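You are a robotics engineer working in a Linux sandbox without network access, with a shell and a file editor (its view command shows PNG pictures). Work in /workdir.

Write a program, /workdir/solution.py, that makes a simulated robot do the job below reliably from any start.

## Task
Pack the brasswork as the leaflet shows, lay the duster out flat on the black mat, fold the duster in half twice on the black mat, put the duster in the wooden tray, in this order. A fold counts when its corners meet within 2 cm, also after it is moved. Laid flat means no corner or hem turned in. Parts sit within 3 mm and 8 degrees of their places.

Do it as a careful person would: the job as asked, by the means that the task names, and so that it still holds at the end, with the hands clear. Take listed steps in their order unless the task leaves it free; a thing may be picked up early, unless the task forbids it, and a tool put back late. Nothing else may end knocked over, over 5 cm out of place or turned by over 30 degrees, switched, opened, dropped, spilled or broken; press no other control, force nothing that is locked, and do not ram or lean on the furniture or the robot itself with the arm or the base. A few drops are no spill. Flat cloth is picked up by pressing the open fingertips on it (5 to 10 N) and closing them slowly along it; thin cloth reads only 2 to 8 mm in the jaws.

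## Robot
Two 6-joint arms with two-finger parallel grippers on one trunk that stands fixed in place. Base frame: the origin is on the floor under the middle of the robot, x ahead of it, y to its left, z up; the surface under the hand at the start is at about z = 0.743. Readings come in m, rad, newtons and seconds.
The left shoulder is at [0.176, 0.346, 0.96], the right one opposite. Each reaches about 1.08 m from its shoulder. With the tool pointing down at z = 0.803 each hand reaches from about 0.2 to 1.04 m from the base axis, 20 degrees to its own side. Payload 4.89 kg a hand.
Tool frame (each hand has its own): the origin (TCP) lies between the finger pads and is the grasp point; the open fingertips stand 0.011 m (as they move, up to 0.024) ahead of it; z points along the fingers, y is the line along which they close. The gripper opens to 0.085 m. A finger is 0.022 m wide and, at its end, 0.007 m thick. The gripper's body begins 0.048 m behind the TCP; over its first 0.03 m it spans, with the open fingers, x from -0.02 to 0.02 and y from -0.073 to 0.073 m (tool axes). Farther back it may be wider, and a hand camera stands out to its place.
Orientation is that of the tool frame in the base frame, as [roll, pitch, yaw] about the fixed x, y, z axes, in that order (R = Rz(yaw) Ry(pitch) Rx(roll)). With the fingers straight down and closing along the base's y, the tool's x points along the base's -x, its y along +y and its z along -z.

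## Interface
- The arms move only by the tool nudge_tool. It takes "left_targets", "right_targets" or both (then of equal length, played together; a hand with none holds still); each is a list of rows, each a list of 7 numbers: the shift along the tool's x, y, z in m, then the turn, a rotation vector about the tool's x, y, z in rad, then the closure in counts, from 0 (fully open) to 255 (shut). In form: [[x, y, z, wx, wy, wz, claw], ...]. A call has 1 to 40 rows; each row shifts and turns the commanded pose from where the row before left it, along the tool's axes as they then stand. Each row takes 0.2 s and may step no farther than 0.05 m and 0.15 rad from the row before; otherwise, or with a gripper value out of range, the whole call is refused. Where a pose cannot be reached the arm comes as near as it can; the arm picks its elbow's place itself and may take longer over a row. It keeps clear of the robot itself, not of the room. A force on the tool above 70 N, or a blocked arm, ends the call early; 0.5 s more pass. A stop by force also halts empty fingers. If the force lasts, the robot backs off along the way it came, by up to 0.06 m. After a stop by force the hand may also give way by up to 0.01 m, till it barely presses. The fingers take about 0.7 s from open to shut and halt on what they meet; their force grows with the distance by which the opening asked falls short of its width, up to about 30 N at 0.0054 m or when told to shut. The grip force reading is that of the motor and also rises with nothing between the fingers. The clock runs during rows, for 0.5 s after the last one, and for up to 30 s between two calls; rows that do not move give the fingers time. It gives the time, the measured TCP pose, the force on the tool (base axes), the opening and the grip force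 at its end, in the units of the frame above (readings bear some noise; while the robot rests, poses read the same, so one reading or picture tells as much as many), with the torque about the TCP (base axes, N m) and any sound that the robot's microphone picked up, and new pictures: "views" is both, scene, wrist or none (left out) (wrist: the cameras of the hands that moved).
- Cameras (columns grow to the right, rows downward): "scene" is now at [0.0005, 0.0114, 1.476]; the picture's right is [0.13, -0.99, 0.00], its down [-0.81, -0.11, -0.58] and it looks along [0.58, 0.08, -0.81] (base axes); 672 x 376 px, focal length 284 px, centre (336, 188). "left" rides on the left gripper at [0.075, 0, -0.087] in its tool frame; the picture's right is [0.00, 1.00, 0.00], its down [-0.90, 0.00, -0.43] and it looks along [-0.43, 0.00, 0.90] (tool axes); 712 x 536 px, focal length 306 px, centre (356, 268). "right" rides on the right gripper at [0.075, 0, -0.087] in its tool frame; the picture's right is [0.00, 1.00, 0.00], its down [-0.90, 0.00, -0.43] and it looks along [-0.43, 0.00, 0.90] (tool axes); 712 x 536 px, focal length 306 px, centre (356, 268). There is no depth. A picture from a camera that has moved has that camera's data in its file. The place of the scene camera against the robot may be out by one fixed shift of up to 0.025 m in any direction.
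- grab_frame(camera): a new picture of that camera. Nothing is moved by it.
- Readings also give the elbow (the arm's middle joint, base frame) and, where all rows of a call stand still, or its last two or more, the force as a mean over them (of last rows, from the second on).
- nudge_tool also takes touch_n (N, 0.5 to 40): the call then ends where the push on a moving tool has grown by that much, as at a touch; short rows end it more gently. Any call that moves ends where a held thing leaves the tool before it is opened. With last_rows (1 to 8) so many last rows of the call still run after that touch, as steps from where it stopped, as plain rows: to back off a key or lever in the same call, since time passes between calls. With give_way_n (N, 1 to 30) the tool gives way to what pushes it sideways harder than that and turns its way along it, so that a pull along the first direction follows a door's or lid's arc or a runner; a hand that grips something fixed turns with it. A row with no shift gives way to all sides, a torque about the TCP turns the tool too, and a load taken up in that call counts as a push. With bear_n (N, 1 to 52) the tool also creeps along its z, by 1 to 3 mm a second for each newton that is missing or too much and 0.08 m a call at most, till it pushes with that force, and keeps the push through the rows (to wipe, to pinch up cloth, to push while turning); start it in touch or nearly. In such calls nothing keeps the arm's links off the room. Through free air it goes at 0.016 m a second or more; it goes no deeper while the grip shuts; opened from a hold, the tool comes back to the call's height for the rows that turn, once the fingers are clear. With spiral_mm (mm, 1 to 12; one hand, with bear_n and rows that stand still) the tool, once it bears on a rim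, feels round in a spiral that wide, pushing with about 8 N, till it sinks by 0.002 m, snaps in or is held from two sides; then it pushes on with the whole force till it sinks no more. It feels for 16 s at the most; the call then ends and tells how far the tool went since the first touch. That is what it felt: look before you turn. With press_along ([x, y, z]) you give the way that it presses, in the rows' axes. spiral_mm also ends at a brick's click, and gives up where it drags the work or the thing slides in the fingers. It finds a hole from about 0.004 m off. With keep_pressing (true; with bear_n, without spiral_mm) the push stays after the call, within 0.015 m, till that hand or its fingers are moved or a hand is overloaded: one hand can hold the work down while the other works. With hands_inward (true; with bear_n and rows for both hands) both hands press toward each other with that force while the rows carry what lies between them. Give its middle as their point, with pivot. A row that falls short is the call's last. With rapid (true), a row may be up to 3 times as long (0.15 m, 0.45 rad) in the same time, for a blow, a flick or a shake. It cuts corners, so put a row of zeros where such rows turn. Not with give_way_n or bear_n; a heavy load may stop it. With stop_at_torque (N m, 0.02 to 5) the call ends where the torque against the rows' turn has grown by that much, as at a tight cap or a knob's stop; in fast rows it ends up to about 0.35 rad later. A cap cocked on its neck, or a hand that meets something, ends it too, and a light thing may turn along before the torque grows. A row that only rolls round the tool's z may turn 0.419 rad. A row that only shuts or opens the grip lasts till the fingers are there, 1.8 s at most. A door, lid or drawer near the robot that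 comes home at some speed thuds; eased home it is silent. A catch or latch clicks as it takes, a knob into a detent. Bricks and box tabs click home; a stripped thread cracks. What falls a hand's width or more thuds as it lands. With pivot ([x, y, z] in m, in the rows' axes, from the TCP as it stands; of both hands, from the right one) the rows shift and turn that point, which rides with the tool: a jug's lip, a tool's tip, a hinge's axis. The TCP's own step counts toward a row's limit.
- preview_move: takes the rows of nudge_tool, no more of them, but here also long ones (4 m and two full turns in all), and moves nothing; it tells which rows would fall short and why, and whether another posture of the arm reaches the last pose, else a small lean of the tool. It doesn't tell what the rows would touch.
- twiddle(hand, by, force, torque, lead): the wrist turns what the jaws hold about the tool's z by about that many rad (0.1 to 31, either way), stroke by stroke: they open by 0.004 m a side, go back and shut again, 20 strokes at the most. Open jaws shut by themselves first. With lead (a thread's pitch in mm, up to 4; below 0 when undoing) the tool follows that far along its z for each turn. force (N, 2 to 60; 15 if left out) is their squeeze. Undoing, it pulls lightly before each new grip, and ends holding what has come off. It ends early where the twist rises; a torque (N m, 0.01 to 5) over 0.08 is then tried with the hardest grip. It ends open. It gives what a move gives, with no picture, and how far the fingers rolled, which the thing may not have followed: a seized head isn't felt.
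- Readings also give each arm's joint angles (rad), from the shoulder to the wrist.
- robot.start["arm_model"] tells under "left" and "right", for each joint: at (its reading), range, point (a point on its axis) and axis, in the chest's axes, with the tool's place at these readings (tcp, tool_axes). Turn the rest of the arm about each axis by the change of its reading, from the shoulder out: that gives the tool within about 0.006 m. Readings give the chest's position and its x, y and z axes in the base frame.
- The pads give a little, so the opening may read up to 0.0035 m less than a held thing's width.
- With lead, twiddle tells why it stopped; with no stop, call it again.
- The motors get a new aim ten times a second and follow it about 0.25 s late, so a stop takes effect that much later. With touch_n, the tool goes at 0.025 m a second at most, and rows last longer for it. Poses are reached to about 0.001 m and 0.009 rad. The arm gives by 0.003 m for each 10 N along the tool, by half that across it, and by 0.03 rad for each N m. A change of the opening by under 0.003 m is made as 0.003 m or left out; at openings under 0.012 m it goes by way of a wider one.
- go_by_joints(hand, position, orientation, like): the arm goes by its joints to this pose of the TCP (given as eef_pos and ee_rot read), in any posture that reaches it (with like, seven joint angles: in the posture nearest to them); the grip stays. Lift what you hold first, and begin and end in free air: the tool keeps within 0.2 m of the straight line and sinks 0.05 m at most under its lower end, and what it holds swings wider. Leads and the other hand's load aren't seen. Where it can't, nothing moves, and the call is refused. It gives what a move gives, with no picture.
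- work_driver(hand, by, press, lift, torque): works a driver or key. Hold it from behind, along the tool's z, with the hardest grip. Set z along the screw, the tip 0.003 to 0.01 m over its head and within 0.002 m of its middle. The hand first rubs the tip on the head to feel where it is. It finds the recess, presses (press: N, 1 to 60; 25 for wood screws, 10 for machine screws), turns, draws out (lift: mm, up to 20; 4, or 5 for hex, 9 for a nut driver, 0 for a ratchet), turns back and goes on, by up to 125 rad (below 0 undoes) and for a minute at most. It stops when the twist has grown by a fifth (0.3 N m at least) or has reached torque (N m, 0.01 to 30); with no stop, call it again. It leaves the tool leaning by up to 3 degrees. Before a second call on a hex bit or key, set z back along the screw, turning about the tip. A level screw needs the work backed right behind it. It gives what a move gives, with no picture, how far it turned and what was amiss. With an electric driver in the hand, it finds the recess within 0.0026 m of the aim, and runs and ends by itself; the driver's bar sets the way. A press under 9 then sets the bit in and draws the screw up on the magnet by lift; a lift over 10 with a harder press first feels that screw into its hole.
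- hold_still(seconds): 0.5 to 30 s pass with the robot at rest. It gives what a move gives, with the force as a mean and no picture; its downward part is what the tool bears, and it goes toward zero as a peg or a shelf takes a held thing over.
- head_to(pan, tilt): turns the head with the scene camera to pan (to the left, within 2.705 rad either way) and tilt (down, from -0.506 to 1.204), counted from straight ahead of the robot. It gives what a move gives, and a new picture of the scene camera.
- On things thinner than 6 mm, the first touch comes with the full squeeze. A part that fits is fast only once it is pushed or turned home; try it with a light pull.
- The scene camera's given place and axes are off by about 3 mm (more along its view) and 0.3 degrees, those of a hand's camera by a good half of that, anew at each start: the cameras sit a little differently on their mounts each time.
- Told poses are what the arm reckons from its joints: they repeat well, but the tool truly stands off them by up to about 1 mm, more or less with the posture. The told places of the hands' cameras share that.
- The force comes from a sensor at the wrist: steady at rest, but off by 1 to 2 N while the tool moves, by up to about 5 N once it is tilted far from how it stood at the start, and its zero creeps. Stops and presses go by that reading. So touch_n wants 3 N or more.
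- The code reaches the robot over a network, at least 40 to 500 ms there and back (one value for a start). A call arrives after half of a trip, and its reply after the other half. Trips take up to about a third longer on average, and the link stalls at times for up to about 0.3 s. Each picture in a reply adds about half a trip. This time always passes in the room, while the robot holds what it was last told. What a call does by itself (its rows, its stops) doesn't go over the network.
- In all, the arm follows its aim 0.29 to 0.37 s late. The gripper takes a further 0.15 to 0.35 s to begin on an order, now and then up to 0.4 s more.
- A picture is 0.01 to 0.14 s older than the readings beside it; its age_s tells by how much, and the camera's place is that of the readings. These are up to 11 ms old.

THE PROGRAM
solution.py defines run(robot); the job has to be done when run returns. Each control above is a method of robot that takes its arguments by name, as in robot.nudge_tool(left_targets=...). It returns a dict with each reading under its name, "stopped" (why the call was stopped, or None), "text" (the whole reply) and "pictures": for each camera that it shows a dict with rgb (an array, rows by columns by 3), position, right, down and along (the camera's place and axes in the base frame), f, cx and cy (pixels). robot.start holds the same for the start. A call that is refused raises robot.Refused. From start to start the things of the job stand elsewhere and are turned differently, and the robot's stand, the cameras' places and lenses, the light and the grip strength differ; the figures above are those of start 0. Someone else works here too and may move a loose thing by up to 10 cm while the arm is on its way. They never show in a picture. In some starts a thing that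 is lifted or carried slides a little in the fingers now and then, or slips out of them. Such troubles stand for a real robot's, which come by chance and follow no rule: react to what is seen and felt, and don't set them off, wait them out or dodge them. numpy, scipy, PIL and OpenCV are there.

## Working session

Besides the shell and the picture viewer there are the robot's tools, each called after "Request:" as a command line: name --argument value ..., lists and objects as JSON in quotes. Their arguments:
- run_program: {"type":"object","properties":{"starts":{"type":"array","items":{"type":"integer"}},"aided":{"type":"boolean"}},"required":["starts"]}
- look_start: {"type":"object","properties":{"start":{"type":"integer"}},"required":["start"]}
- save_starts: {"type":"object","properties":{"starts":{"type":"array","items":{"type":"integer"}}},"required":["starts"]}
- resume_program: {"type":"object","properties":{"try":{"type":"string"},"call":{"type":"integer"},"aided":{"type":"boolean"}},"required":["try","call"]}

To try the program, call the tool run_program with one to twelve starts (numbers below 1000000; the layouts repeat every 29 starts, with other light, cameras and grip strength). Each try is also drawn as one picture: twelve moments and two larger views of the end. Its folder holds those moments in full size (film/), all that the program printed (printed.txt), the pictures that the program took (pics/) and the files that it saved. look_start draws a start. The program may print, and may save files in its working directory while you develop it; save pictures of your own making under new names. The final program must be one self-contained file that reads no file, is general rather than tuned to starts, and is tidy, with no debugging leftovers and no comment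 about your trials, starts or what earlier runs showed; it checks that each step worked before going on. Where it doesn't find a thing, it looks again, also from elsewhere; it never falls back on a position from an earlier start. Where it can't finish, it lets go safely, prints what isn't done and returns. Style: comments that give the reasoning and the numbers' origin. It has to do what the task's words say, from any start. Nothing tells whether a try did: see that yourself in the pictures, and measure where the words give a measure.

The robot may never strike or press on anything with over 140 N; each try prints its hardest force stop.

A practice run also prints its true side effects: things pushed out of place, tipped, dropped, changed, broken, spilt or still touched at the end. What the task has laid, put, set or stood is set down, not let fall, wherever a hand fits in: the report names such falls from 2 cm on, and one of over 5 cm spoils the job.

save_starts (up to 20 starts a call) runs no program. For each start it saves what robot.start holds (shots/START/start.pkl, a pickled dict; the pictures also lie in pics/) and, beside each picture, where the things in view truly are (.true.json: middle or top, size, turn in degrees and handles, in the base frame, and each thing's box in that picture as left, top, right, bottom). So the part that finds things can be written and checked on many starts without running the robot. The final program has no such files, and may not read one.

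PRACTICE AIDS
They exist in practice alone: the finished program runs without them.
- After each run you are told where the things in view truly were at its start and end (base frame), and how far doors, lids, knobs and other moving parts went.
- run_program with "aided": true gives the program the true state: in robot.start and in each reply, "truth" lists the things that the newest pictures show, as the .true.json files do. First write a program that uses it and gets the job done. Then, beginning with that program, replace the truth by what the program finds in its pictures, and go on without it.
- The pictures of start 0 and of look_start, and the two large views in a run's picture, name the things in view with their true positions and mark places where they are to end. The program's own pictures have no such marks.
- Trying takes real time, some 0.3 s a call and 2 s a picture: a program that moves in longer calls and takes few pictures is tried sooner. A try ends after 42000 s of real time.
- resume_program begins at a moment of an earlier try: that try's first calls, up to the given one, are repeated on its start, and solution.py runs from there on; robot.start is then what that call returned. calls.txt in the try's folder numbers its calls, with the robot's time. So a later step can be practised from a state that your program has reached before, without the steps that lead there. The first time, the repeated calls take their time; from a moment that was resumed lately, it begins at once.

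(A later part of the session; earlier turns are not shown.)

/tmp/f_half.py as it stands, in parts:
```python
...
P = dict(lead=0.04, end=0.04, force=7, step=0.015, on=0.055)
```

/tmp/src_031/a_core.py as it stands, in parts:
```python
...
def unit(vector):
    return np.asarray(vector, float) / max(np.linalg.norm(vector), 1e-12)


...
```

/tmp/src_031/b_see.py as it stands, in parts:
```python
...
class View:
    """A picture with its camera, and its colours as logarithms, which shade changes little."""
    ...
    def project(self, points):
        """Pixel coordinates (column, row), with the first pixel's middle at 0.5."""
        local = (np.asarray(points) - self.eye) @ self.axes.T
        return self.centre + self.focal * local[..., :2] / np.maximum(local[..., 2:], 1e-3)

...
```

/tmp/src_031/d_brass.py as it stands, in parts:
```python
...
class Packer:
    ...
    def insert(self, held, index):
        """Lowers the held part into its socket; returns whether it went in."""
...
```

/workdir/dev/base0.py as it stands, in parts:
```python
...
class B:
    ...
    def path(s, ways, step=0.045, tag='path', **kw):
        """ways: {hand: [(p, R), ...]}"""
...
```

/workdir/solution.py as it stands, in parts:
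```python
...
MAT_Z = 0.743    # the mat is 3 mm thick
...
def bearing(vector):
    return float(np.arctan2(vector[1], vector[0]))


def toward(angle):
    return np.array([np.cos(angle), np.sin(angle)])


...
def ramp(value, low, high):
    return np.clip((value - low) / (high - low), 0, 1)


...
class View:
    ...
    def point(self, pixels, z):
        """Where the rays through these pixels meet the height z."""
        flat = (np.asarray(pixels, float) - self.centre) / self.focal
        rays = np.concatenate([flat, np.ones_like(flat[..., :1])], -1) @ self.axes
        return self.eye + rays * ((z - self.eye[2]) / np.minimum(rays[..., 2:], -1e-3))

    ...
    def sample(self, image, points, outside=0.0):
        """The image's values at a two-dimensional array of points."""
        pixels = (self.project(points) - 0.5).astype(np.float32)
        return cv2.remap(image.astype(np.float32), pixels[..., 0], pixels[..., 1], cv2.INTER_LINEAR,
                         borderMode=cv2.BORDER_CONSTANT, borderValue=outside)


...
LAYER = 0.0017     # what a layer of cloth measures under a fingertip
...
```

```bash
cd /workdir && cat src/e_outline.py; cat dev/tips.py; python dev/seq.py runs/034* | grep -E "TRAY|^[0-9]" | cut -c1-260
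```

```text
# ------------------------------------------------------------------------- seeing the duster

SIDE = 0.38          # of the open duster
CLOTH_Z = MAT_Z + 0.002
NEAR_LEFT, NEAR_RIGHT, FAR_RIGHT, FAR_LEFT = range(4)
DIAGONALS = np.array([[-1, 1], [-1, -1], [1, -1], [1, 1]])


class Outline:
    """The largest patch of yellow in a picture, as it lies on the bench."""

    def __init__(self, view):
        self.view = view
        self.chart = Chart(view.point([view.centre[0], FINGER_ROW / 2], CLOTH_Z), 0.6, 0.0015)
        red, green, blue = np.moveaxis(view.rgb.astype(np.float32), -1, 0)
        yellow = (np.minimum(red, green) - blue) * (cv2.dilate(view.yellow, np.ones((3, 3))) > 0.5)
        plan = view.sample(cv2.GaussianBlur(yellow, (0, 0), 0.7), self.chart.points(CLOTH_Z))
        # A blurred edge lies where the colour is half as strong as within.
        level = 0.5 * np.median(plan[plan > 40]) if (plan > 40).any() else np.inf
        mask = cv2.morphologyEx((plan > level).astype(np.uint8), cv2.MORPH_OPEN, np.ones((3, 3)))
        contours, _ = cv2.findContours(mask, cv2.RETR_EXTERNAL, cv2.CHAIN_APPROX_NONE)
        contour = max(contours, key=cv2.contourArea, default=np.zeros((1, 1, 2), np.int32))
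        self.mask = cv2.drawContours(np.zeros_like(mask), [contour], -1, 1, -1)
        self.area = self.mask.sum() * self.chart.cell ** 2
        self.points = self.chart.place(contour[:, 0, ::-1])
        self.whole = view.shows(np.c_[self.points, np.full(len(self.points), CLOTH_Z)])
        rough = wrap(np.radians(cv2.minAreaRect(self.points.astype(np.float32))[2]), np.pi / 2)
        self.corners = np.array([self.corner(unit(way)) for way in turned(DIAGONALS, rough)])
        self.centre = self.corners.mean(0)
        near_left, near_right, far_right, far_left = self.corners
        across = near_left + far_left - near_right - far_right
        self.yaw = bearing(far_left + far_right - near_left - near_right + [across[1], -across[0]])

    def corner(self, way):
        """The outline's tip in this direction; blur has rounded about 2 mm off it."""
        reach = self.points @ way
        tip = self.points[reach > reach.max() - 0.002].mean(0)
        return tip + way * (reach.max() + 0.002 - tip @ way)

    def edge(self, through, way):
        """Where the line through this point, going this way, last leaves the duster."""
        offset = self.points - through
        aside = np.abs(offset @ [-way[1], way[0]])
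        return through + way * (offset @ way)[aside <= max(aside.min(), 0.004)].max()


def layer_corners(view, near, outward, z):
    """In a close picture of a stack of corners: the tip of the top layer, and the tip of the whole stack.
    Each layer's edge throws a thin shadow. Seen from a hub inside the stack, the top layer's edge is the
    innermost unbroken dark line; it is traced over a fan of rays by dynamic programming."""
    light = cv2.GaussianBlur(np.log(view.rgb[..., :2].mean(2, dtype=np.float32) + 8), (0, 0), 0.7)
    shadow = cv2.morphologyEx(light, cv2.MORPH_BLACKHAT, cv2.getStructuringElement(cv2.MORPH_ELLIPSE, (7, 7)))
    rays = toward(bearing(outward) + np.linspace(-0.5, 0.5, 81)).T
    fan = near - 0.1 * outward + rays[:, None] * np.arange(0.035, 0.14, 0.0005)[:, None]
    points = np.dstack([fan, np.full(fan.shape[:2], z)])
    bare = (view.sample(view.yellow, points) < 0.5) | (view.sample(view.light, points) < -0.6)
    lines = np.maximum(ramp(cv2.blur(view.sample(shadow, points), (1, 3)), 0.025, 0.07), bare)
    gains = lines - 1.5 * np.maximum.accumulate(np.pad(lines, ((0, 0), (5, 0)))[:, :-5], axis=1)
    jumps = 0.02 * np.subtract.outer(*[np.arange(fan.shape[1])] * 2) ** 2
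    total, sources = gains[0], []
    for gain in gains[1:]:
        sources.append((total - jumps).argmax(1))
        total = gain + (total - jumps).max(1)
    path = [total.argmax()]
    for source in sources[::-1]:
        path.insert(0, source[path[0]])
    edges = (fan[np.arange(len(rays)), steps] for steps in (path, len(bare.T) - 1 - (~bare)[:, ::-1].argmax(1)))
    return [edge[(edge @ outward).argmax()] for edge in edges]
import sys,re,numpy as np
g=lambda l:np.array([eval(x) for x in re.findall(r'\[[-\d,]+\]',l)])
v=lambda l:[np.array(x.split(),float) for x in re.findall(r'\[(.*?)\]',l)]
f=lambda v:'('+','.join('%d'%x for x in v)+')'
R={}
for D in sys.argv[1:]:
    L=open(D+'/log.txt').read().split('\n')
    for k,l in enumerate(L):
        if l.startswith('TIPS') and L[k+1].startswith('DUSTER'):
            near,top,stack=v(l); C=g(L[k+1]); tag=L[k+1].split()[2]
            t,u={'c3':(3,0),'one':(2,1),'mat':(1,0),'tray':(1,0)}[tag]
            if np.linalg.norm(C[t]-C[u])>35: continue
            R.setdefault(tag,[]).append(np.r_[top-C[t,:2],near-C[u,:2],C[t,2]-C[u,2]])
            if tag=='mat': print(D[9:],'err top',f(top-C[t,:2]),'under',f(near-C[u,:2]),'true',''.join(f(C[i]-C[0]) for i in (1,2,3)),'stack',f(stack-C[0,:2]))
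for k,r in R.items(): r=np.array(r); print(k,len(r),'mean',r.mean(0).round(1),'median',np.median(r,0),'sd',r.std(0).round(1))
244 raw c3(16,1,3)c2(-5,11,2) c3(16,1,3)s(16,0) drag(-17,5) c3(1,2,4)s(-1,0) c2(-9,6,1)s(-8,3) 
   TRAY: (1,12,20)(-16,28)(-5,2)=32 s(29,9)(-15,28) EVEN (-3,16,20)(-12,29)(-3,4)=31 s(39,14)(-13,23) EVEN (-2,9,1)(-13,19)(-4,-2)=23 s(30,-12)(-24,15)
245 raw c3(14,0,3)c2(1,9,2) c3(14,0,3)s(11,2) drag(-13,3) c3(5,-1,3)s(2,2) c2(-1,5,2)s(-3,3) 
   TRAY: (5,2,13)(5,12)(13,6)=14 s(3,-3)(4,13) EVEN (7,3,18)(5,11)(13,5)=20 s(3,-8)(3,13) EVEN (10,12,3)(7,11)(14,5)=16 s(5,13)(5,13)
246 raw c3(14,4,3)c2(-9,12,3) c3(14,4,3)s(14,3) drag(-15,2) c3(3,3,3)s(-2,0) c2(-11,7,2)s(-8,5) 
   TRAY: (-4,-4,7)(-5,11)(4,1)=15 s(-10,-8)(-7,10) EVEN (-4,3,10)(-4,11)(5,1)=13 s(-10,-7)(-7,11) EVEN (-2,9,3)(-3,10)(5,2)=11 s(-7,10)(-7,10)
247 raw c3(12,3,3)c2(-6,10,1) c3(12,3,3)s(12,4) drag(-14,0) c3(1,1,4)s(-1,2) c2(-8,6,1)s(-7,6) 
   TRAY: (14,52,1)(18,67)(7,-2)=70 s(12,54)(16,62)
248 raw c3(9,-1,3)c2(-8,9,2) c3(9,-1,3)s(9,0) drag(-10,4) c3(3,-1,3)s(0,0) c2(-9,6,1)s(-7,3) 
   TRAY: (3,-14,10)(0,-1)(5,0)=17 s(5,-17)(-1,2) EVEN (0,-5,7)(0,0)(6,0)=9 s(-2,-3)(-2,2)
249 raw c3(11,1,3)c2(-10,10,2) c3(11,1,3)s(12,3) drag(-13,0) c3(2,0,3)s(1,3) c2(-11,7,1)s(-11,8) 
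   TRAY: (-2,7,8)(-7,2)(7,1)=14 s(-2,5)(-5,11)
250 raw c3(11,0,2)c2(-2,10,3) c3(11,0,2)s(13,2) drag(-14,4) c3(2,0,2)s(2,2) c2(-4,6,2)s(-3,5) 
   TRAY: (-6,-10,9)(-5,2)(5,-11)=16 s(-7,-11)(-6,3) EVEN (-6,-9,10)(-5,2)(4,-11)=16 s(-7,-11)(-7,1) EVEN (-7,-8,12)(-5,1)(3,-10)=16 s(-10,-14)(-6,1)
251 raw c3(9,2,3)c2(-5,10,1) c3(9,2,3)s(10,2) drag(-10,4) c3(2,0,3)s(0,0) c2(-6,8,1)s(-5,7) 
   TRAY: (1,11,9)(-4,16)(3,5)=17 s(0,11)(-8,18)
252 raw c3(2,1,3)c2(-8,5,3) c3(2,1,3)s(0,1) c2(-8,5,3)s(-6,5) 
   TRAY: (1,-10,9)(-3,4)(7,2)=16 s(-8,-19)(-7,5) EVEN (3,-3,11)(0,4)(9,1)=13 s(-7,-12)(-5,5) EVEN (3,0,9)(1,4)(10,1)=11 s(-8,-10)(-5,5)
253 raw c3(7,0,2)c2(-2,7,2) c3(7,0,2)s(8,1) c2(-2,7,2)s(0,7) 
   TRAY: (-3,12,13)(3,29)(6,0)=29 s(-1,10)(2,31) EVEN (-3,14,13)(1,27)(6,-1)=29 s(1,11)(-6,22) EVEN (-3,16,2)(2,28)(6,0)=28 s(-4,17)(1,29)
254 raw c3(14,0,3)c2(-3,10,2) c3(14,0,3)s(13,2) drag(-14,4) c3(3,-1,2)s(-1,1) c2(-5,6,1)s(-5,5) 
   TRAY: (36,4,18)(-14,49)(5,2)=69 s(11,3)(-15,48) EVEN (40,-10,25)(-2,21)(5,1)=58 s(3,-10)(-3,22) EVEN (37,-20,34)(-5,14)(6,2)=63 s(-8,-30)(-3,9)
255 raw c3(11,1,3)c2(-4,9,1) c3(11,1,3)s(9,1) drag(-9,4) c3(6,1,3)s(4,1) c2(-5,8,1)s(-5,6) 
   TRAY: (2,-11,9)(1,2)(9,-2)=14 s(-2,-11)(0,3) EVEN (2,-10,12)(2,1)(10,-2)=16 s(-2,-14)(-1,1) EVEN (2,-7,12)(3,1)(11,-2)=14 s(-3,-8)(-3,0)
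```

```bash
cd /workdir && cat > dev/lc.py <<'E'
import sys,re,pickle,glob,numpy as np,cv2
sys.path.insert(0,'/workdir'); import solution as S
g=lambda l:np.array([eval(x) for x in re.findall(r'\[[-\d,]+\]',l)])
v=lambda l:[np.array(x.split(),float) for x in re.findall(r'\[(.*?)\]',l)]
def cases(pats):
  for D in sorted(sum((glob.glob(p) for p in pats),[])):
    try: L=open(D+'/log.txt').read().split('\n')
    except: continue
    for k,l in enumerate(L):
        if l.startswith('TIPS') and L[k+1].startswith('DUSTER close'):
            near,top,stack=v(l); C=g(L[k+1]); w=L[k+1].split(); tag=w[2]
            t,u={'c3':(3,0),'one':(2,1),'mat':(1,0),'tray':(1,0)}[tag]
            if np.linalg.norm(C[t]-C[u])>30: continue
            p=pickle.load(open(f'{D}/{w[3]}.pkl','rb')); view=S.View(p['pic'],np.zeros(3))
            out=-S.unit(view.axes[2][:2]*-1*-1) if 0 else None
            yield D[-3:],w[3],tag,view,near/1000,C/1000,t,int(l.split()[1]),top/1000
def outward(view):
    r=view.axes[0][:2]; o=np.array([-r[1],r[0]]); return S.unit(o)
if __name__=='__main__':
    bad=[]
    for n,vv,tag,view,near,C,t,layers,top in cases(['runs/034*','runs/035*']):
        e=(top-C[t,:2])*1000
        if tag in('mat','tray'):
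            print(n,vv,tag,e.round(), 'z',round((C[t,2]-C[0,2])*1000), end=' | ')
            if np.linalg.norm(e-[1,-4])>6: bad.append((n,vv,view,C,top,layers,t))
    ims=[]
    for n,vv,view,C,top,layers,t in bad[:20]:
        im=np.ascontiguousarray(view.rgb[...,::-1]).astype(np.uint8); P=view.project(C); c=P[t].astype(int)
        im=cv2.resize(im,None,fx=3,fy=3,interpolation=cv2.INTER_CUBIC)
        for k,p in enumerate(P): cv2.circle(im,tuple((p*3).astype(int).tolist()),3,(0,0,255) if k==t else (255,0,0),1)
        cv2.circle(im,tuple((view.project(np.r_[top,S.MAT_Z+layers*S.LAYER][None])[0]*3).astype(int).tolist()),5,(0,128,0),1)
        im=np.ascontiguousarray(im[c[1]*3-110:c[1]*3+190,c[0]*3-170:c[0]*3+170][::-1,::-1]); cv2.putText(im,n+vv,(5,20),0,.6,(0,0,255),2); ims.append(im)
    print(len(bad))
    while len(ims)%4: ims.append(ims[0]*0)
    cv2.imwrite('/tmp/m.png',np.vstack([np.hstack(ims[i:i+4]) for i in range(0,len(ims),4)]))
E
python dev/lc.py
```

```text
244 v14 mat [ 26. -31.] z 14 | 244 v15 mat [5. 4.] z 4 | 244 v16 mat [10.  4.] z 7 | 244 v20 tray [28. -3.] z 20 | 244 v21 tray [42. -2.] z 20 | 244 v22 tray [ 32. -21.] z 1 | 245 v14 mat [-2.  1.] z 11 | 245 v15 mat [ 1. -2.] z 13 | 245 v16 mat [-4. -6.] z 14 | 245 v17 mat [ 1. -3.] z 14 | 245 v22 tray [-2. -5.] z 13 | 245 v23 tray [ -4. -11.] z 18 | 245 v24 tray [-5.  1.] z 3 | 246 v14 mat [0. 0.] z 8 | 246 v15 mat [ 1. -3.] z 9 | 246 v20 tray [-6. -4.] z 7 | 246 v21 tray [ -6. -10.] z 10 | 246 v22 tray [-5.  1.] z 3 | 248 v13 mat [ 0. -1.] z 9 | 248 v14 mat [-8.  1.] z 10 | 248 v15 mat [ 0. -1.] z 10 | 248 v16 mat [ 0. -2.] z 10 | 248 v20 tray [ 2. -3.] z 10 | 248 v21 tray [-2.  2.] z 7 | 249 v14 mat [ 1. -2.] z 9 | 249 v15 mat [ 1. -2.] z 9 | 249 v16 mat [ 0. -2.] z 9 | 249 v21 tray [ 0. -2.] z 8 |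 250 v14 mat [ 2. -1.] z 8 | 250 v15 mat [-2.  0.] z 10 | 250 v16 mat [ 2. -1.] z 9 | 250 v20 tray [-1. -1.] z 9 | 250 v21 tray [-1. -2.] z 10 | 250 v22 tray [-3. -6.] z 12 | 251 v14 mat [ 2. -1.] z 7 | 251 v15 mat [ 2. -2.] z 11 | 251 v16 mat [ 1. -3.] z 11 | 251 v21 tray [-1.  0.] z 9 | 252 v13 mat [ 0. -2.] z 9 | 252 v14 mat [2. 0.] z 10 | 252 v18 tray [-9. -9.] z 9 | 252 v19 tray [-10.  -9.] z 11 | 252 v20 tray [-11. -10.] z 9 | 253 v12 mat [ 2. -2.] z 15 | 253 v13 mat [ 0. -4.] z 15 | 253 v14 mat [ 0. -5.] z 17 | 253 v15 mat [ 1. -8.] z 18 | 253 v19 tray [ 2. -2.] z 13 | 253 v20 tray [ 4. -3.] z 13 | 253 v21 tray [-1.  1.] z 2 | 255 v15 mat [1. 1.] z 8 | 255 v16 mat [-5.  0.] z 10 | 255 v17 mat [ 0. -1.] z 9 | 255 v21 tray [-4.  0.] z 9 | 255 v22 tray [-4. -4.] z 12 | 255 v23 tray [-5. -1.] z 12 | 256 v14 mat [1. 0.] z 8 | 256 v15 mat [ 2. -2.] z 12 | 256 v16 mat [ 3. -3.] z 12 | 256 v21 tray [-1. -2.] z 9 | 257 v15 mat [1. 0.] z 9 | 257 v16 mat [ 1. -1.] z 9 | 257 v17 mat [ 1. -3.] z 10 | 257 v21 tray [ 3. -1.] z 9 | 258 v13 mat [-7. -8.] z 7 | 258 v14 mat [1. 0.] z 9 | 258 v18 tray [-5.  0.] z 9 | 258 v19 tray [-7. -2.] z 11 | 259 v13 mat [-4. -8.] z 12 | 259 v14 mat [ 1. -2.] z 12 | 259 v19 tray [ 5. -3.] z 13 | 260 v13 mat [2. 0.] z 9 | 260 v14 mat [ 1. -3.] z 11 | 260 v15 mat [ 1. -3.] z 12 | 260 v19 tray [ 4. -2.] z 9 | 261 v14 mat [1. 0.] z 7 | 261 v15 mat [ 0. -1.] z 9 | 261 v20 tray [4. 1.] z 8 | 262 v12 mat [ 1. -1.] z 10 | 262 v13 mat [ 1. -2.] z 11 | 262 v17 tray [-3. -8.] z 10 | 262 v18 tray [ -5. -13.] z 13 | 262 v19 tray [-5.  2.] z 2 | 263 v13 mat [ 2. -1.] z 9 | 263 v14 mat [ 0. -3.] z 11 | 263 v18 tray [5. 1.] z 10 | 263 v19 tray [-6. -1.] z 4 | 264 v13 mat [-4.  2.] z 8 | 264 v14 mat [-7. -8.] z 9 | 264 v15 mat [ 4. -1.] z 9 | 264 v16 mat [-2.  1.]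 z 9 | 264 v21 tray [-2. -2.] z 8 | 265 v22 tray [-20. -15.] z 23 | 266 v14 mat [ 1. -2.] z 11 | 266 v18 tray [ 3. -2.] z 10 | 266 v19 tray [ 3. -4.] z 14 | 266 v20 tray [  2. -15.] z 22 | 267 v13 mat [-6. -7.] z 19 | 267 v14 mat [ -3. -10.] z 19 | 267 v18 tray [ -4. -18.] z 19 | 267 v19 tray [ -4. -17.] z 23 | 267 v20 tray [ -2. -11.] z 21 | 36
```

View /tmp/m.png

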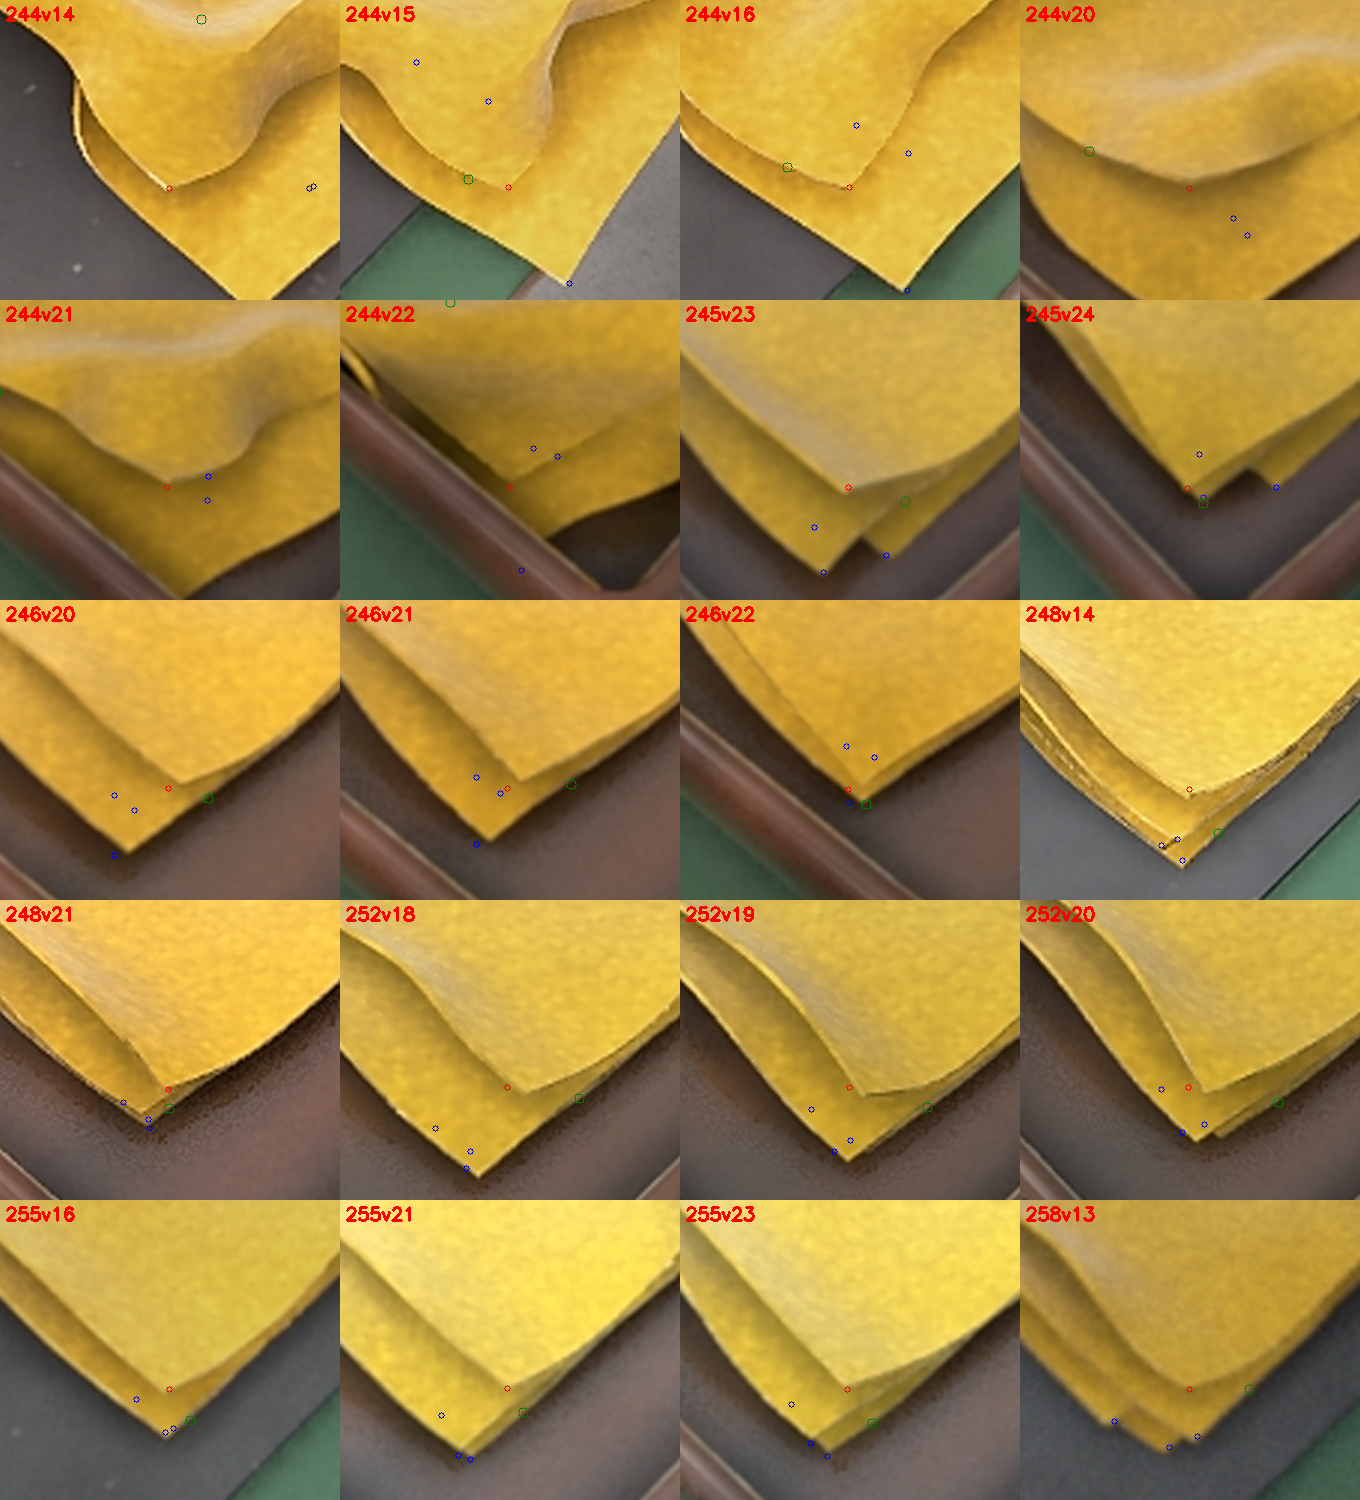

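```bash
cd /workdir && cat > dev/lc2.py <<'E'
import sys,pickle,os,numpy as np,cv2
sys.path.insert(0,'/workdir'); sys.path.insert(0,'/workdir/dev'); import solution as S
from solution import *
from lc import cases
if not os.path.exists('/tmp/lc.pkl'):
    out=[]
    for n,vv,tag,view,near,C,t,layers,top in cases(['runs/02[4-9]*','runs/03*']):
        if n=='244' or n=='265': continue
        z=MAT_Z+layers*LAYER
        o=unit(view.axes[1][:2]); o=o*np.sign(o@(view.eye[:2]-near))
        truth=view.point(view.project(C[t][None])[0],z)[:2]
        out.append((n+vv,tag,view,near,o,z,truth,top))
    pickle.dump(out,open('/tmp/lc.pkl','wb'))
D=pickle.load(open('/tmp/lc.pkl','rb'))
def detect(view,near,outward,z,lo=0.025,hi=0.07,slo=9,shi=10,pen=1.5,jump=0.02,half=3,tlo=9,thi=10,sig=0.7,debug=False):
    light = cv2.GaussianBlur(np.log(view.rgb[..., :2].mean(2, dtype=np.float32) + 8), (0, 0), sig)
    el=cv2.getStructuringElement(cv2.MORPH_ELLIPSE, (7, 7))
    shadow = cv2.morphologyEx(light, cv2.MORPH_BLACKHAT, el)
    rays = toward(bearing(outward) + np.linspace(-0.5, 0.5, 81)).T
    fan = near - 0.1 * outward + rays[:, None] * np.arange(0.035, 0.14, 0.0005)[:, None]
    points = np.dstack([fan, np.full(fan.shape[:2], z)])
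    bare = (view.sample(view.yellow, points) < 0.5) | (view.sample(view.light, points) < -0.6)
    lines = np.maximum(ramp(cv2.blur(view.sample(shadow, points), (1, 3)), lo, hi), bare)
    if slo<9:
        L=view.sample(light,points); sh=lambda k:np.roll(L,-k,1)
        step=sh(-half)-sh(half)-0.5*(sh(-3*half)-sh(-half)+sh(half)-sh(3*half)).clip(0)*SUB
        step[:,:3*half]=0; step[:,-3*half:]=0
        lines=np.maximum(lines,ramp(cv2.blur(step,(1,3)),slo,shi))
    gains = lines - pen * np.maximum.accumulate(np.pad(lines, ((0, 0), (PAD, 0)))[:, :-PAD], axis=1)
    jumps = jump * np.subtract.outer(*[np.arange(fan.shape[1])] * 2) ** 2
    total, sources = gains[0], []
    for gain in gains[1:]:
        m=total-jumps; a=m.argmax(1); sources.append(a)
        total = gain + m[np.arange(len(a)),a]
    path = [total.argmax()]
    for source in sources[::-1]:
        path.insert(0, source[path[0]])
    e=fan[np.arange(len(rays)),path]
    if debug: return lines,path,view.sample(light,points)
    return e[(e@outward).argmax()]
SUB=1;PAD=5
def ev(kw):
    global SUB,PAD
    kw=dict(kw); SUB=kw.pop('SUB',1); PAD=kw.pop('PAD',5)
    E=np.array([(detect(v,near,o,z,**kw)-truth)*1000 for n,tag,v,near,o,z,truth,top in D]); r=np.linalg.norm(E,axis=1)
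    tags=np.array([d[1] for d in D])
    return ' '.join('%s %d/%d(>9:%d) m%s'%(t,(r[tags==t]>5.5).sum(),(tags==t).sum(),(r[tags==t]>9).sum(),np.median(E[tags==t],0).round(1)) for t in('c3','one','mat','tray')),r
if __name__=='__main__':
    from multiprocessing import Pool
    G=[{}]+[dict(slo=a,shi=b,half=h,SUB=s,PAD=p) for a,b in((.02,.06),(.03,.08),(.04,.1)) for h in(2,3) for s in (0,1) for p in (5,7)]
    with Pool(os.cpu_count()) as P:
        for k,(s,r) in zip(G,P.map(ev,G)): print(k,s)
E
nproc; time python dev/lc2.py
```

```text
2bash: 22755 Killed                     python dev/lc2.py

real	0m36.913s
user	0m4.525s
sys	0m13.367s
```

```bash
cd /workdir && rm -f /tmp/lc.pkl; cat > dev/lc2.py <<'E'
import sys,pickle,os,numpy as np,cv2
sys.path.insert(0,'/workdir'); sys.path.insert(0,'/workdir/dev'); import solution as S
from solution import *
from lc import cases
def fanof(near,outward):
    rays = toward(bearing(outward) + np.linspace(-0.5, 0.5, 81)).T
    return near - 0.1 * outward + rays[:, None] * np.arange(0.035, 0.14, 0.0005)[:, None]
if not os.path.exists('/tmp/lc.pkl'):
    out=[]
    for n,vv,tag,view,near,C,t,layers,top in cases(['runs/02[4-9]*','runs/03*']):
        if n=='244' or n=='265': continue
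        z=MAT_Z+layers*LAYER
        o=unit(view.axes[1][:2]); o=o*np.sign(o@(view.eye[:2]-near))
        truth=view.point(view.project(C[t][None])[0],z)[:2]
        light = cv2.GaussianBlur(np.log(view.rgb[..., :2].mean(2, dtype=np.float32) + 8), (0, 0), 0.7)
        shadow = cv2.morphologyEx(light, cv2.MORPH_BLACKHAT, cv2.getStructuringElement(cv2.MORPH_ELLIPSE, (7, 7)))
        fan=fanof(near,o); points = np.dstack([fan, np.full(fan.shape[:2], z)])
        bare = (view.sample(view.yellow, points) < 0.5) | (view.sample(view.light, points) < -0.6)
        out.append((n+vv,tag,(view.sample(light,points),view.sample(shadow,points),bare),near,o,z,truth,top))
    pickle.dump(out,open('/tmp/lc.pkl','wb'))
D=pickle.load(open('/tmp/lc.pkl','rb'))
def detect(view,near,outward,z,lo=0.025,hi=0.07,slo=9,shi=10,pen=1.5,jump=0.02,half=3,SUB=1,PAD=5,debug=False):
    L,shadow,bare=view; fan=fanof(near,outward)
    lines = np.maximum(ramp(cv2.blur(shadow, (1, 3)), lo, hi), bare)
    if slo<9:
        sh=lambda k:np.roll(L,-k,1)
        step=sh(-half)-sh(half)-0.5*(sh(-3*half)-sh(-half)+sh(half)-sh(3*half)).clip(0)*SUB
        step[:,:3*half]=0; step[:,-3*half:]=0
        lines=np.maximum(lines,ramp(cv2.blur(step,(1,3)),slo,shi))
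    gains = lines - pen * np.maximum.accumulate(np.pad(lines, ((0, 0), (PAD, 0)))[:, :-PAD], axis=1)
    jumps = (jump * np.subtract.outer(*[np.arange(fan.shape[1])] * 2) ** 2).astype(np.float32); gains=gains.astype(np.float32)
    total, sources = gains[0], []
    for gain in gains[1:]:
        m=total-jumps; a=m.argmax(1); sources.append(a)
        total = gain + m[np.arange(len(a)),a]
    path = [total.argmax()]
    for source in sources[::-1]:
        path.insert(0, source[path[0]])
    e=fan[np.arange(len(fan)),path]
    if debug: return lines,path
    return e[(e@outward).argmax()]
tags=np.array([d[1] for d in D])
def ev(kw):
    E=np.array([(detect(v,near,o,z,**kw)-truth)*1000 for n,tag,v,near,o,z,truth,top in D]); r=np.linalg.norm(E,axis=1)
    return ' '.join('%s %d/%d(>9:%d) m%s'%(t,(r[tags==t]>5.5).sum(),(tags==t).sum(),(r[tags==t]>9).sum(),np.median(E[tags==t],0).round(1)) for t in('c3','one','mat','tray')),r
if __name__=='__main__':
    G=[{}]+[dict(slo=a,shi=b,half=h,SUB=s,PAD=p) for a,b in((.02,.06),(.03,.08),(.04,.1)) for h in(2,3) for s in (0,1) for p in (5,7)]
    for k in G: print(k,ev(k)[0],flush=True)
E
time python dev/lc2.py
```

```text
{} c3 2/86(>9:0) m[-1.1  1.3] one 0/51(>9:0) m[ 0.3 -0.5] mat 24/113(>9:11) m[-1.1  0.2] tray 21/69(>9:7) m[-2.9  0. ]
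{'slo': 0.02, 'shi': 0.06, 'half': 2, 'SUB': 0, 'PAD': 5} c3 0/86(>9:0) m[ 1.5 -1.8] one 2/51(>9:2) m[2.4 1.6] mat 10/113(>9:7) m[ 1.2 -1.9] tray 9/69(>9:4) m[ 1.9 -2.2]
{'slo': 0.02, 'shi': 0.06, 'half': 2, 'SUB': 0, 'PAD': 7} c3 0/86(>9:0) m[ 1.5 -1.8] one 2/51(>9:2) m[2.4 1.6] mat 10/113(>9:7) m[ 1.2 -1.9] tray 9/69(>9:4) m[ 1.9 -2.2]
{'slo': 0.02, 'shi': 0.06, 'half': 2, 'SUB': 1, 'PAD': 5} c3 0/86(>9:0) m[ 0.4 -0.8] one 2/51(>9:2) m[1.9 0.4] mat 11/113(>9:7) m[ 0.7 -1.5] tray 6/69(>9:1) m[ 1.1 -1.3]
{'slo': 0.02, 'shi': 0.06, 'half': 2, 'SUB': 1, 'PAD': 7} c3 0/86(>9:0) m[ 0.4 -0.9] one 2/51(>9:2) m[1.9 0.4] mat 11/113(>9:7) m[ 0.7 -1.4] tray 6/69(>9:1) m[ 1.2 -1.3]
{'slo': 0.02, 'shi': 0.06, 'half': 3, 'SUB': 0, 'PAD': 5} c3 1/86(>9:0) m[ 1.9 -2.2] one 8/51(>9:8) m[2.9 2. ] mat 12/113(>9:9) m[ 1.6 -2.1] tray 20/69(>9:14) m[ 2.1 -2.7]
{'slo': 0.02, 'shi': 0.06, 'half': 3, 'SUB': 0, 'PAD': 7} c3 1/86(>9:0) m[ 1.9 -2.2] one 7/51(>9:7) m[2.9 2. ] mat 12/113(>9:9) m[ 1.6 -2.1] tray 20/69(>9:13) m[ 2.1 -2.7]
{'slo': 0.02, 'shi': 0.06, 'half': 3, 'SUB': 1, 'PAD': 5} c3 0/86(>9:0) m[ 0.2 -1.2] one 7/51(>9:7) m[2.3 1.2] mat 12/113(>9:8) m[ 1.  -1.8] tray 13/69(>9:8) m[ 1.5 -1.8]
{'slo': 0.02, 'shi': 0.06, 'half': 3, 'SUB': 1, 'PAD': 7} c3 0/86(>9:0) m[ 0.1 -1.2] one 8/51(>9:7) m[2.4 1.2] mat 12/113(>9:8) m[ 1.  -1.8] tray 13/69(>9:8) m[ 1.5 -1.8]
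{'slo': 0.03, 'shi': 0.08, 'half': 2, 'SUB': 0, 'PAD': 5} c3 0/86(>9:0) m[ 1.4 -1.6] one 0/51(>9:0) m[2.3 1.3] mat 9/113(>9:6) m[ 1.  -1.7] tray 7/69(>9:0) m[ 1.6 -2. ]
{'slo': 0.03, 'shi': 0.08, 'half': 2, 'SUB': 0, 'PAD': 7} c3 0/86(>9:0) m[ 1.4 -1.6] one 0/51(>9:0) m[2.3 1.3] mat 9/113(>9:6) m[ 1.  -1.7] tray 7/69(>9:0) m[ 1.6 -2. ]
{'slo': 0.03, 'shi': 0.08, 'half': 2, 'SUB': 1, 'PAD': 5} c3 0/86(>9:0) m[ 0.4 -0.8] one 0/51(>9:0) m[1.8 0.4] mat 12/113(>9:4) m[ 0.6 -1.3] tray 5/69(>9:0) m[ 1.1 -1.2]
{'slo': 0.03, 'shi': 0.08, 'half': 2, 'SUB': 1, 'PAD': 7} c3 0/86(>9:0) m[ 0.2 -0.7] one 0/51(>9:0) m[1.8 0.4] mat 12/113(>9:4) m[ 0.6 -1.2] tray 5/69(>9:0) m[ 1.1 -1.2]
{'slo': 0.03, 'shi': 0.08, 'half': 3, 'SUB': 0, 'PAD': 5} c3 0/86(>9:0) m[ 1.7 -2.1] one 0/51(>9:0) m[2.6 1.6] mat 10/113(>9:7) m[ 1.4 -2. ] tray 10/69(>9:2) m[ 1.9 -2.5]
{'slo': 0.03, 'shi': 0.08, 'half': 3, 'SUB': 0, 'PAD': 7} c3 0/86(>9:0) m[ 1.7 -2.1] one 0/51(>9:0) m[2.6 1.6] mat 10/113(>9:7) m[ 1.4 -2. ] tray 9/69(>9:2) m[ 1.9 -2.4]
{'slo': 0.03, 'shi': 0.08, 'half': 3, 'SUB': 1, 'PAD': 5} c3 0/86(>9:0) m[ 0.1 -1.2] one 0/51(>9:0) m[2.3 0.7] mat 12/113(>9:6) m[ 0.8 -1.7] tray 8/69(>9:2) m[ 1.2 -1.7]
{'slo': 0.03, 'shi': 0.08, 'half': 3, 'SUB': 1, 'PAD': 7} c3 0/86(>9:0) m[ 0.  -1.2] one 1/51(>9:0) m[2.4 0.7] mat 12/113(>9:6) m[ 0.8 -1.7] tray 8/69(>9:2) m[ 1.2 -1.7]
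{'slo': 0.04, 'shi': 0.1, 'half': 2, 'SUB': 0, 'PAD': 5} c3 0/86(>9:0) m[ 1.3 -1.6] one 0/51(>9:0) m[2.2 1.2] mat 9/113(>9:4) m[ 0.9 -1.6] tray 7/69(>9:1) m[ 1.6 -1.7]
{'slo': 0.04, 'shi': 0.1, 'half': 2, 'SUB': 0, 'PAD': 7} c3 0/86(>9:0) m[ 1.3 -1.6] one 0/51(>9:0) m[2.2 1.2] mat 9/113(>9:4) m[ 0.9 -1.6] tray 7/69(>9:1) m[ 1.6 -1.7]
{'slo': 0.04, 'shi': 0.1, 'half': 2, 'SUB': 1, 'PAD': 5} c3 0/86(>9:0) m[ 0.1 -0.6] one 0/51(>9:0) m[1.8 0.3] mat 12/113(>9:3) m[ 0.5 -1.2] tray 5/69(>9:0) m[ 1. -1.]
{'slo': 0.04, 'shi': 0.1, 'half': 2, 'SUB': 1, 'PAD': 7} c3 0/86(>9:0) m[ 0.  -0.6] one 0/51(>9:0) m[1.8 0.3] mat 12/113(>9:3) m[ 0.5 -1.2] tray 5/69(>9:0) m[ 1.  -0.9]
{'slo': 0.04, 'shi': 0.1, 'half': 3, 'SUB': 0, 'PAD': 5} c3 0/86(>9:0) m[ 1.6 -2. ] one 0/51(>9:0) m[2.5 1.6] mat 11/113(>9:5) m[ 1.3 -1.9] tray 8/69(>9:0) m[ 1.9 -2.2]
{'slo': 0.04, 'shi': 0.1, 'half': 3, 'SUB': 0, 'PAD': 7} c3 0/86(>9:0) m[ 1.6 -2. ] one 0/51(>9:0) m[2.5 1.6] mat 11/113(>9:5) m[ 1.4 -1.9] tray 8/69(>9:0) m[ 1.9 -2.2]
{'slo': 0.04, 'shi': 0.1, 'half': 3, 'SUB': 1, 'PAD': 5} c3 0/86(>9:0) m[-0.1 -1. ] one 0/51(>9:0) m[2.2 0.6] mat 12/113(>9:5) m[ 0.8 -1.7] tray 7/69(>9:0) m[ 0.9 -1.8]
{'slo': 0.04, 'shi': 0.1, 'half': 3, 'SUB': 1, 'PAD': 7} c3 0/86(>9:0) m[-0.1 -0.9] one 1/51(>9:0) m[2.2 0.6] mat 12/113(>9:5) m[ 0.8 -1.7] tray 7/69(>9:0) m[ 0.9 -1.7]
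real	0m39.005s
user	0m38.114s
sys	0m0.536s
```

```bash
cd /workdir && python - <<'E'
import sys; sys.path.insert(0,'dev')
import lc2; from lc2 import *
src=open('dev/lc2.py').read()
def detect(view,near,outward,z,lo=0.025,hi=0.07,slo=9,shi=10,a=4,b=0,PAD=5,bl=3):
    L,shadow,bare=view; fan=fanof(near,outward)
    step=np.pad(L,((0,0),(a,0)),'edge')[:,:-a]-(np.pad(L,((0,0),(b,0)),'edge')[:,:-b] if b else L)
    lines = np.maximum.reduce([ramp(cv2.blur(shadow, (1, 3)), lo, hi),ramp(cv2.blur(step,(1,bl)),slo,shi), bare])
    gains = lines - 1.5 * np.maximum.accumulate(np.pad(lines, ((0, 0), (PAD, 0)))[:, :-PAD], axis=1)
    jumps = (0.02 * np.subtract.outer(*[np.arange(fan.shape[1])] * 2) ** 2).astype(np.float32); gains=gains.astype(np.float32)
    total, sources = gains[0], []
    for gain in gains[1:]:
        m=total-jumps; k=m.argmax(1); sources.append(k); total = gain + m[np.arange(len(k)),k]
    path = [total.argmax()]
    for source in sources[::-1]: path.insert(0, source[path[0]])
    e=fan[np.arange(len(fan)),path]
    return e[(e@outward).argmax()]
lc2.detect=detect
for k in [dict(slo=lo,shi=hi,a=a,b=b,lo=l,hi=h) for a,b,lo,hi in((4,0,.03,.08),(4,0,.04,.1),(3,0,.025,.065),(3,0,.03,.08),(2,0,.02,.05),(5,1,.035,.09)) for l,h in((.025,.07),(.035,.09),(5,6))]:
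    s,r=ev(k); print(k,s,flush=True)
s,r=ev(dict(slo=.03,shi=.08,a=3)); print([(D[i][0],D[i][1],round(r[i])) for i in np.where(r>5.5)[0]])
E
```

```text
{'slo': 0.03, 'shi': 0.08, 'a': 4, 'b': 0, 'lo': 0.025, 'hi': 0.07} c3 0/86(>9:0) m[ 0.7 -0.8] one 0/51(>9:0) m[1.5 0.6] mat 9/113(>9:7) m[ 0.4 -1. ] tray 5/69(>9:0) m[ 0.9 -1.4]
{'slo': 0.03, 'shi': 0.08, 'a': 4, 'b': 0, 'lo': 0.035, 'hi': 0.09} c3 0/86(>9:0) m[ 0.7 -0.8] one 0/51(>9:0) m[1.5 0.6] mat 9/113(>9:7) m[ 0.4 -1. ] tray 5/69(>9:0) m[ 0.9 -1.4]
{'slo': 0.03, 'shi': 0.08, 'a': 4, 'b': 0, 'lo': 5, 'hi': 6} c3 0/86(>9:0) m[ 0.7 -0.8] one 0/51(>9:0) m[1.5 0.6] mat 9/113(>9:7) m[ 0.4 -1. ] tray 5/69(>9:0) m[ 0.9 -1.4]
{'slo': 0.04, 'shi': 0.1, 'a': 4, 'b': 0, 'lo': 0.025, 'hi': 0.07} c3 0/86(>9:0) m[ 0.6 -0.8] one 0/51(>9:0) m[1.5 0.6] mat 9/113(>9:5) m[ 0.2 -0.8] tray 5/69(>9:0) m[ 0.9 -1.1]
{'slo': 0.04, 'shi': 0.1, 'a': 4, 'b': 0, 'lo': 0.035, 'hi': 0.09} c3 0/86(>9:0) m[ 0.6 -0.8] one 0/51(>9:0) m[1.5 0.6] mat 10/113(>9:6) m[ 0.2 -0.9] tray 5/69(>9:0) m[ 0.9 -1.1]
{'slo': 0.04, 'shi': 0.1, 'a': 4, 'b': 0, 'lo': 5, 'hi': 6} c3 0/86(>9:0) m[ 0.6 -0.8] one 0/51(>9:0) m[1.5 0.6] mat 10/113(>9:6) m[ 0.2 -0.9] tray 5/69(>9:0) m[ 0.9 -1.1]
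{'slo': 0.025, 'shi': 0.065, 'a': 3, 'b': 0, 'lo': 0.025, 'hi': 0.07} c3 0/86(>9:0) m[ 0.8 -1. ] one 0/51(>9:0) m[1.5 0.9] mat 9/113(>9:7) m[ 0.5 -1.2] tray 5/69(>9:0) m[ 0.9 -1.5]
{'slo': 0.025, 'shi': 0.065, 'a': 3, 'b': 0, 'lo': 0.035, 'hi': 0.09} c3 0/86(>9:0) m[ 0.8 -1. ] one 0/51(>9:0) m[1.5 0.9] mat 9/113(>9:7) m[ 0.5 -1.2] tray 5/69(>9:1) m[ 0.9 -1.5]
{'slo': 0.025, 'shi': 0.065, 'a': 3, 'b': 0, 'lo': 5, 'hi': 6} c3 0/86(>9:0) m[ 0.8 -1. ] one 0/51(>9:0) m[1.5 0.9] mat 9/113(>9:7) m[ 0.5 -1.2] tray 5/69(>9:0) m[ 0.9 -1.5]
{'slo': 0.03, 'shi': 0.08, 'a': 3, 'b': 0, 'lo': 0.025, 'hi': 0.07} c3 0/86(>9:0) m[ 0.7 -1. ] one 0/51(>9:0) m[1.5 0.6] mat 9/113(>9:5) m[ 0.4 -1. ] tray 5/69(>9:0) m[ 0.9 -1.3]
{'slo': 0.03, 'shi': 0.08, 'a': 3, 'b': 0, 'lo': 0.035, 'hi': 0.09} c3 0/86(>9:0) m[ 0.7 -1. ] one 0/51(>9:0) m[1.5 0.6] mat 10/113(>9:6) m[ 0.4 -1. ] tray 5/69(>9:0) m[ 0.9 -1.3]
{'slo': 0.03, 'shi': 0.08, 'a': 3, 'b': 0, 'lo': 5, 'hi': 6} c3 0/86(>9:0) m[ 0.7 -1. ] one 0/51(>9:0) m[1.5 0.6] mat 10/113(>9:6) m[ 0.4 -1. ] tray 5/69(>9:0) m[ 0.9 -1.3]
{'slo': 0.02, 'shi': 0.05, 'a': 2, 'b': 0, 'lo': 0.025, 'hi': 0.07} c3 0/86(>9:0) m[ 0.9 -1.2] one 0/51(>9:0) m[1.7 0.9] mat 9/113(>9:6) m[ 0.5 -1.2] tray 5/69(>9:0) m[ 0.9 -1.5]
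{'slo': 0.02, 'shi': 0.05, 'a': 2, 'b': 0, 'lo': 0.035, 'hi': 0.09} c3 0/86(>9:0) m[ 0.9 -1.2] one 0/51(>9:0) m[1.7 0.9] mat 9/113(>9:6) m[ 0.5 -1.2] tray 5/69(>9:0) m[ 0.9 -1.5]
{'slo': 0.02, 'shi': 0.05, 'a': 2, 'b': 0, 'lo': 5, 'hi': 6} c3 0/86(>9:0) m[ 0.9 -1.2] one 0/51(>9:0) m[1.7 0.9] mat 9/113(>9:6) m[ 0.5 -1.2] tray 5/69(>9:0) m[ 0.9 -1.5]
{'slo': 0.035, 'shi': 0.09, 'a': 5, 'b': 1, 'lo': 0.025, 'hi': 0.07} c3 0/86(>9:0) m[ 0.4 -0.5] one 0/51(>9:0) m[1.  0.4] mat 9/113(>9:4) m[ 0.1 -0.5] tray 4/69(>9:0) m[ 0.2 -1. ]
{'slo': 0.035, 'shi': 0.09, 'a': 5, 'b': 1, 'lo': 0.035, 'hi': 0.09} c3 0/86(>9:0) m[ 0.4 -0.5] one 0/51(>9:0) m[1.  0.3] mat 10/113(>9:5) m[ 0.1 -0.5] tray 5/69(>9:0) m[ 0.2 -1.2]
{'slo': 0.035, 'shi': 0.09, 'a': 5, 'b': 1, 'lo': 5, 'hi': 6} c3 0/86(>9:0) m[ 0.4 -0.5] one 0/51(>9:0) m[1.1 0.3] mat 10/113(>9:5) m[ 0.1 -0.5] tray 5/69(>9:0) m[ 0.2 -1.2]
[('184v24', 'tray', 6), ('219v09', 'mat', 7), ('222v02', 'mat', 10), ('222v03', 'mat', 9), ('222v04', 'mat', 12), ('222v05', 'mat', 11), ('222v06', 'mat', 11), ('222v14', 'mat', 8), ('222v15', 'mat', 7), ('266v20', 'tray', 6), ('267v14', 'mat', 7), ('267v18', 'tray', 7), ('267v19', 'tray', 9), ('267v20', 'tray', 9)]
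```

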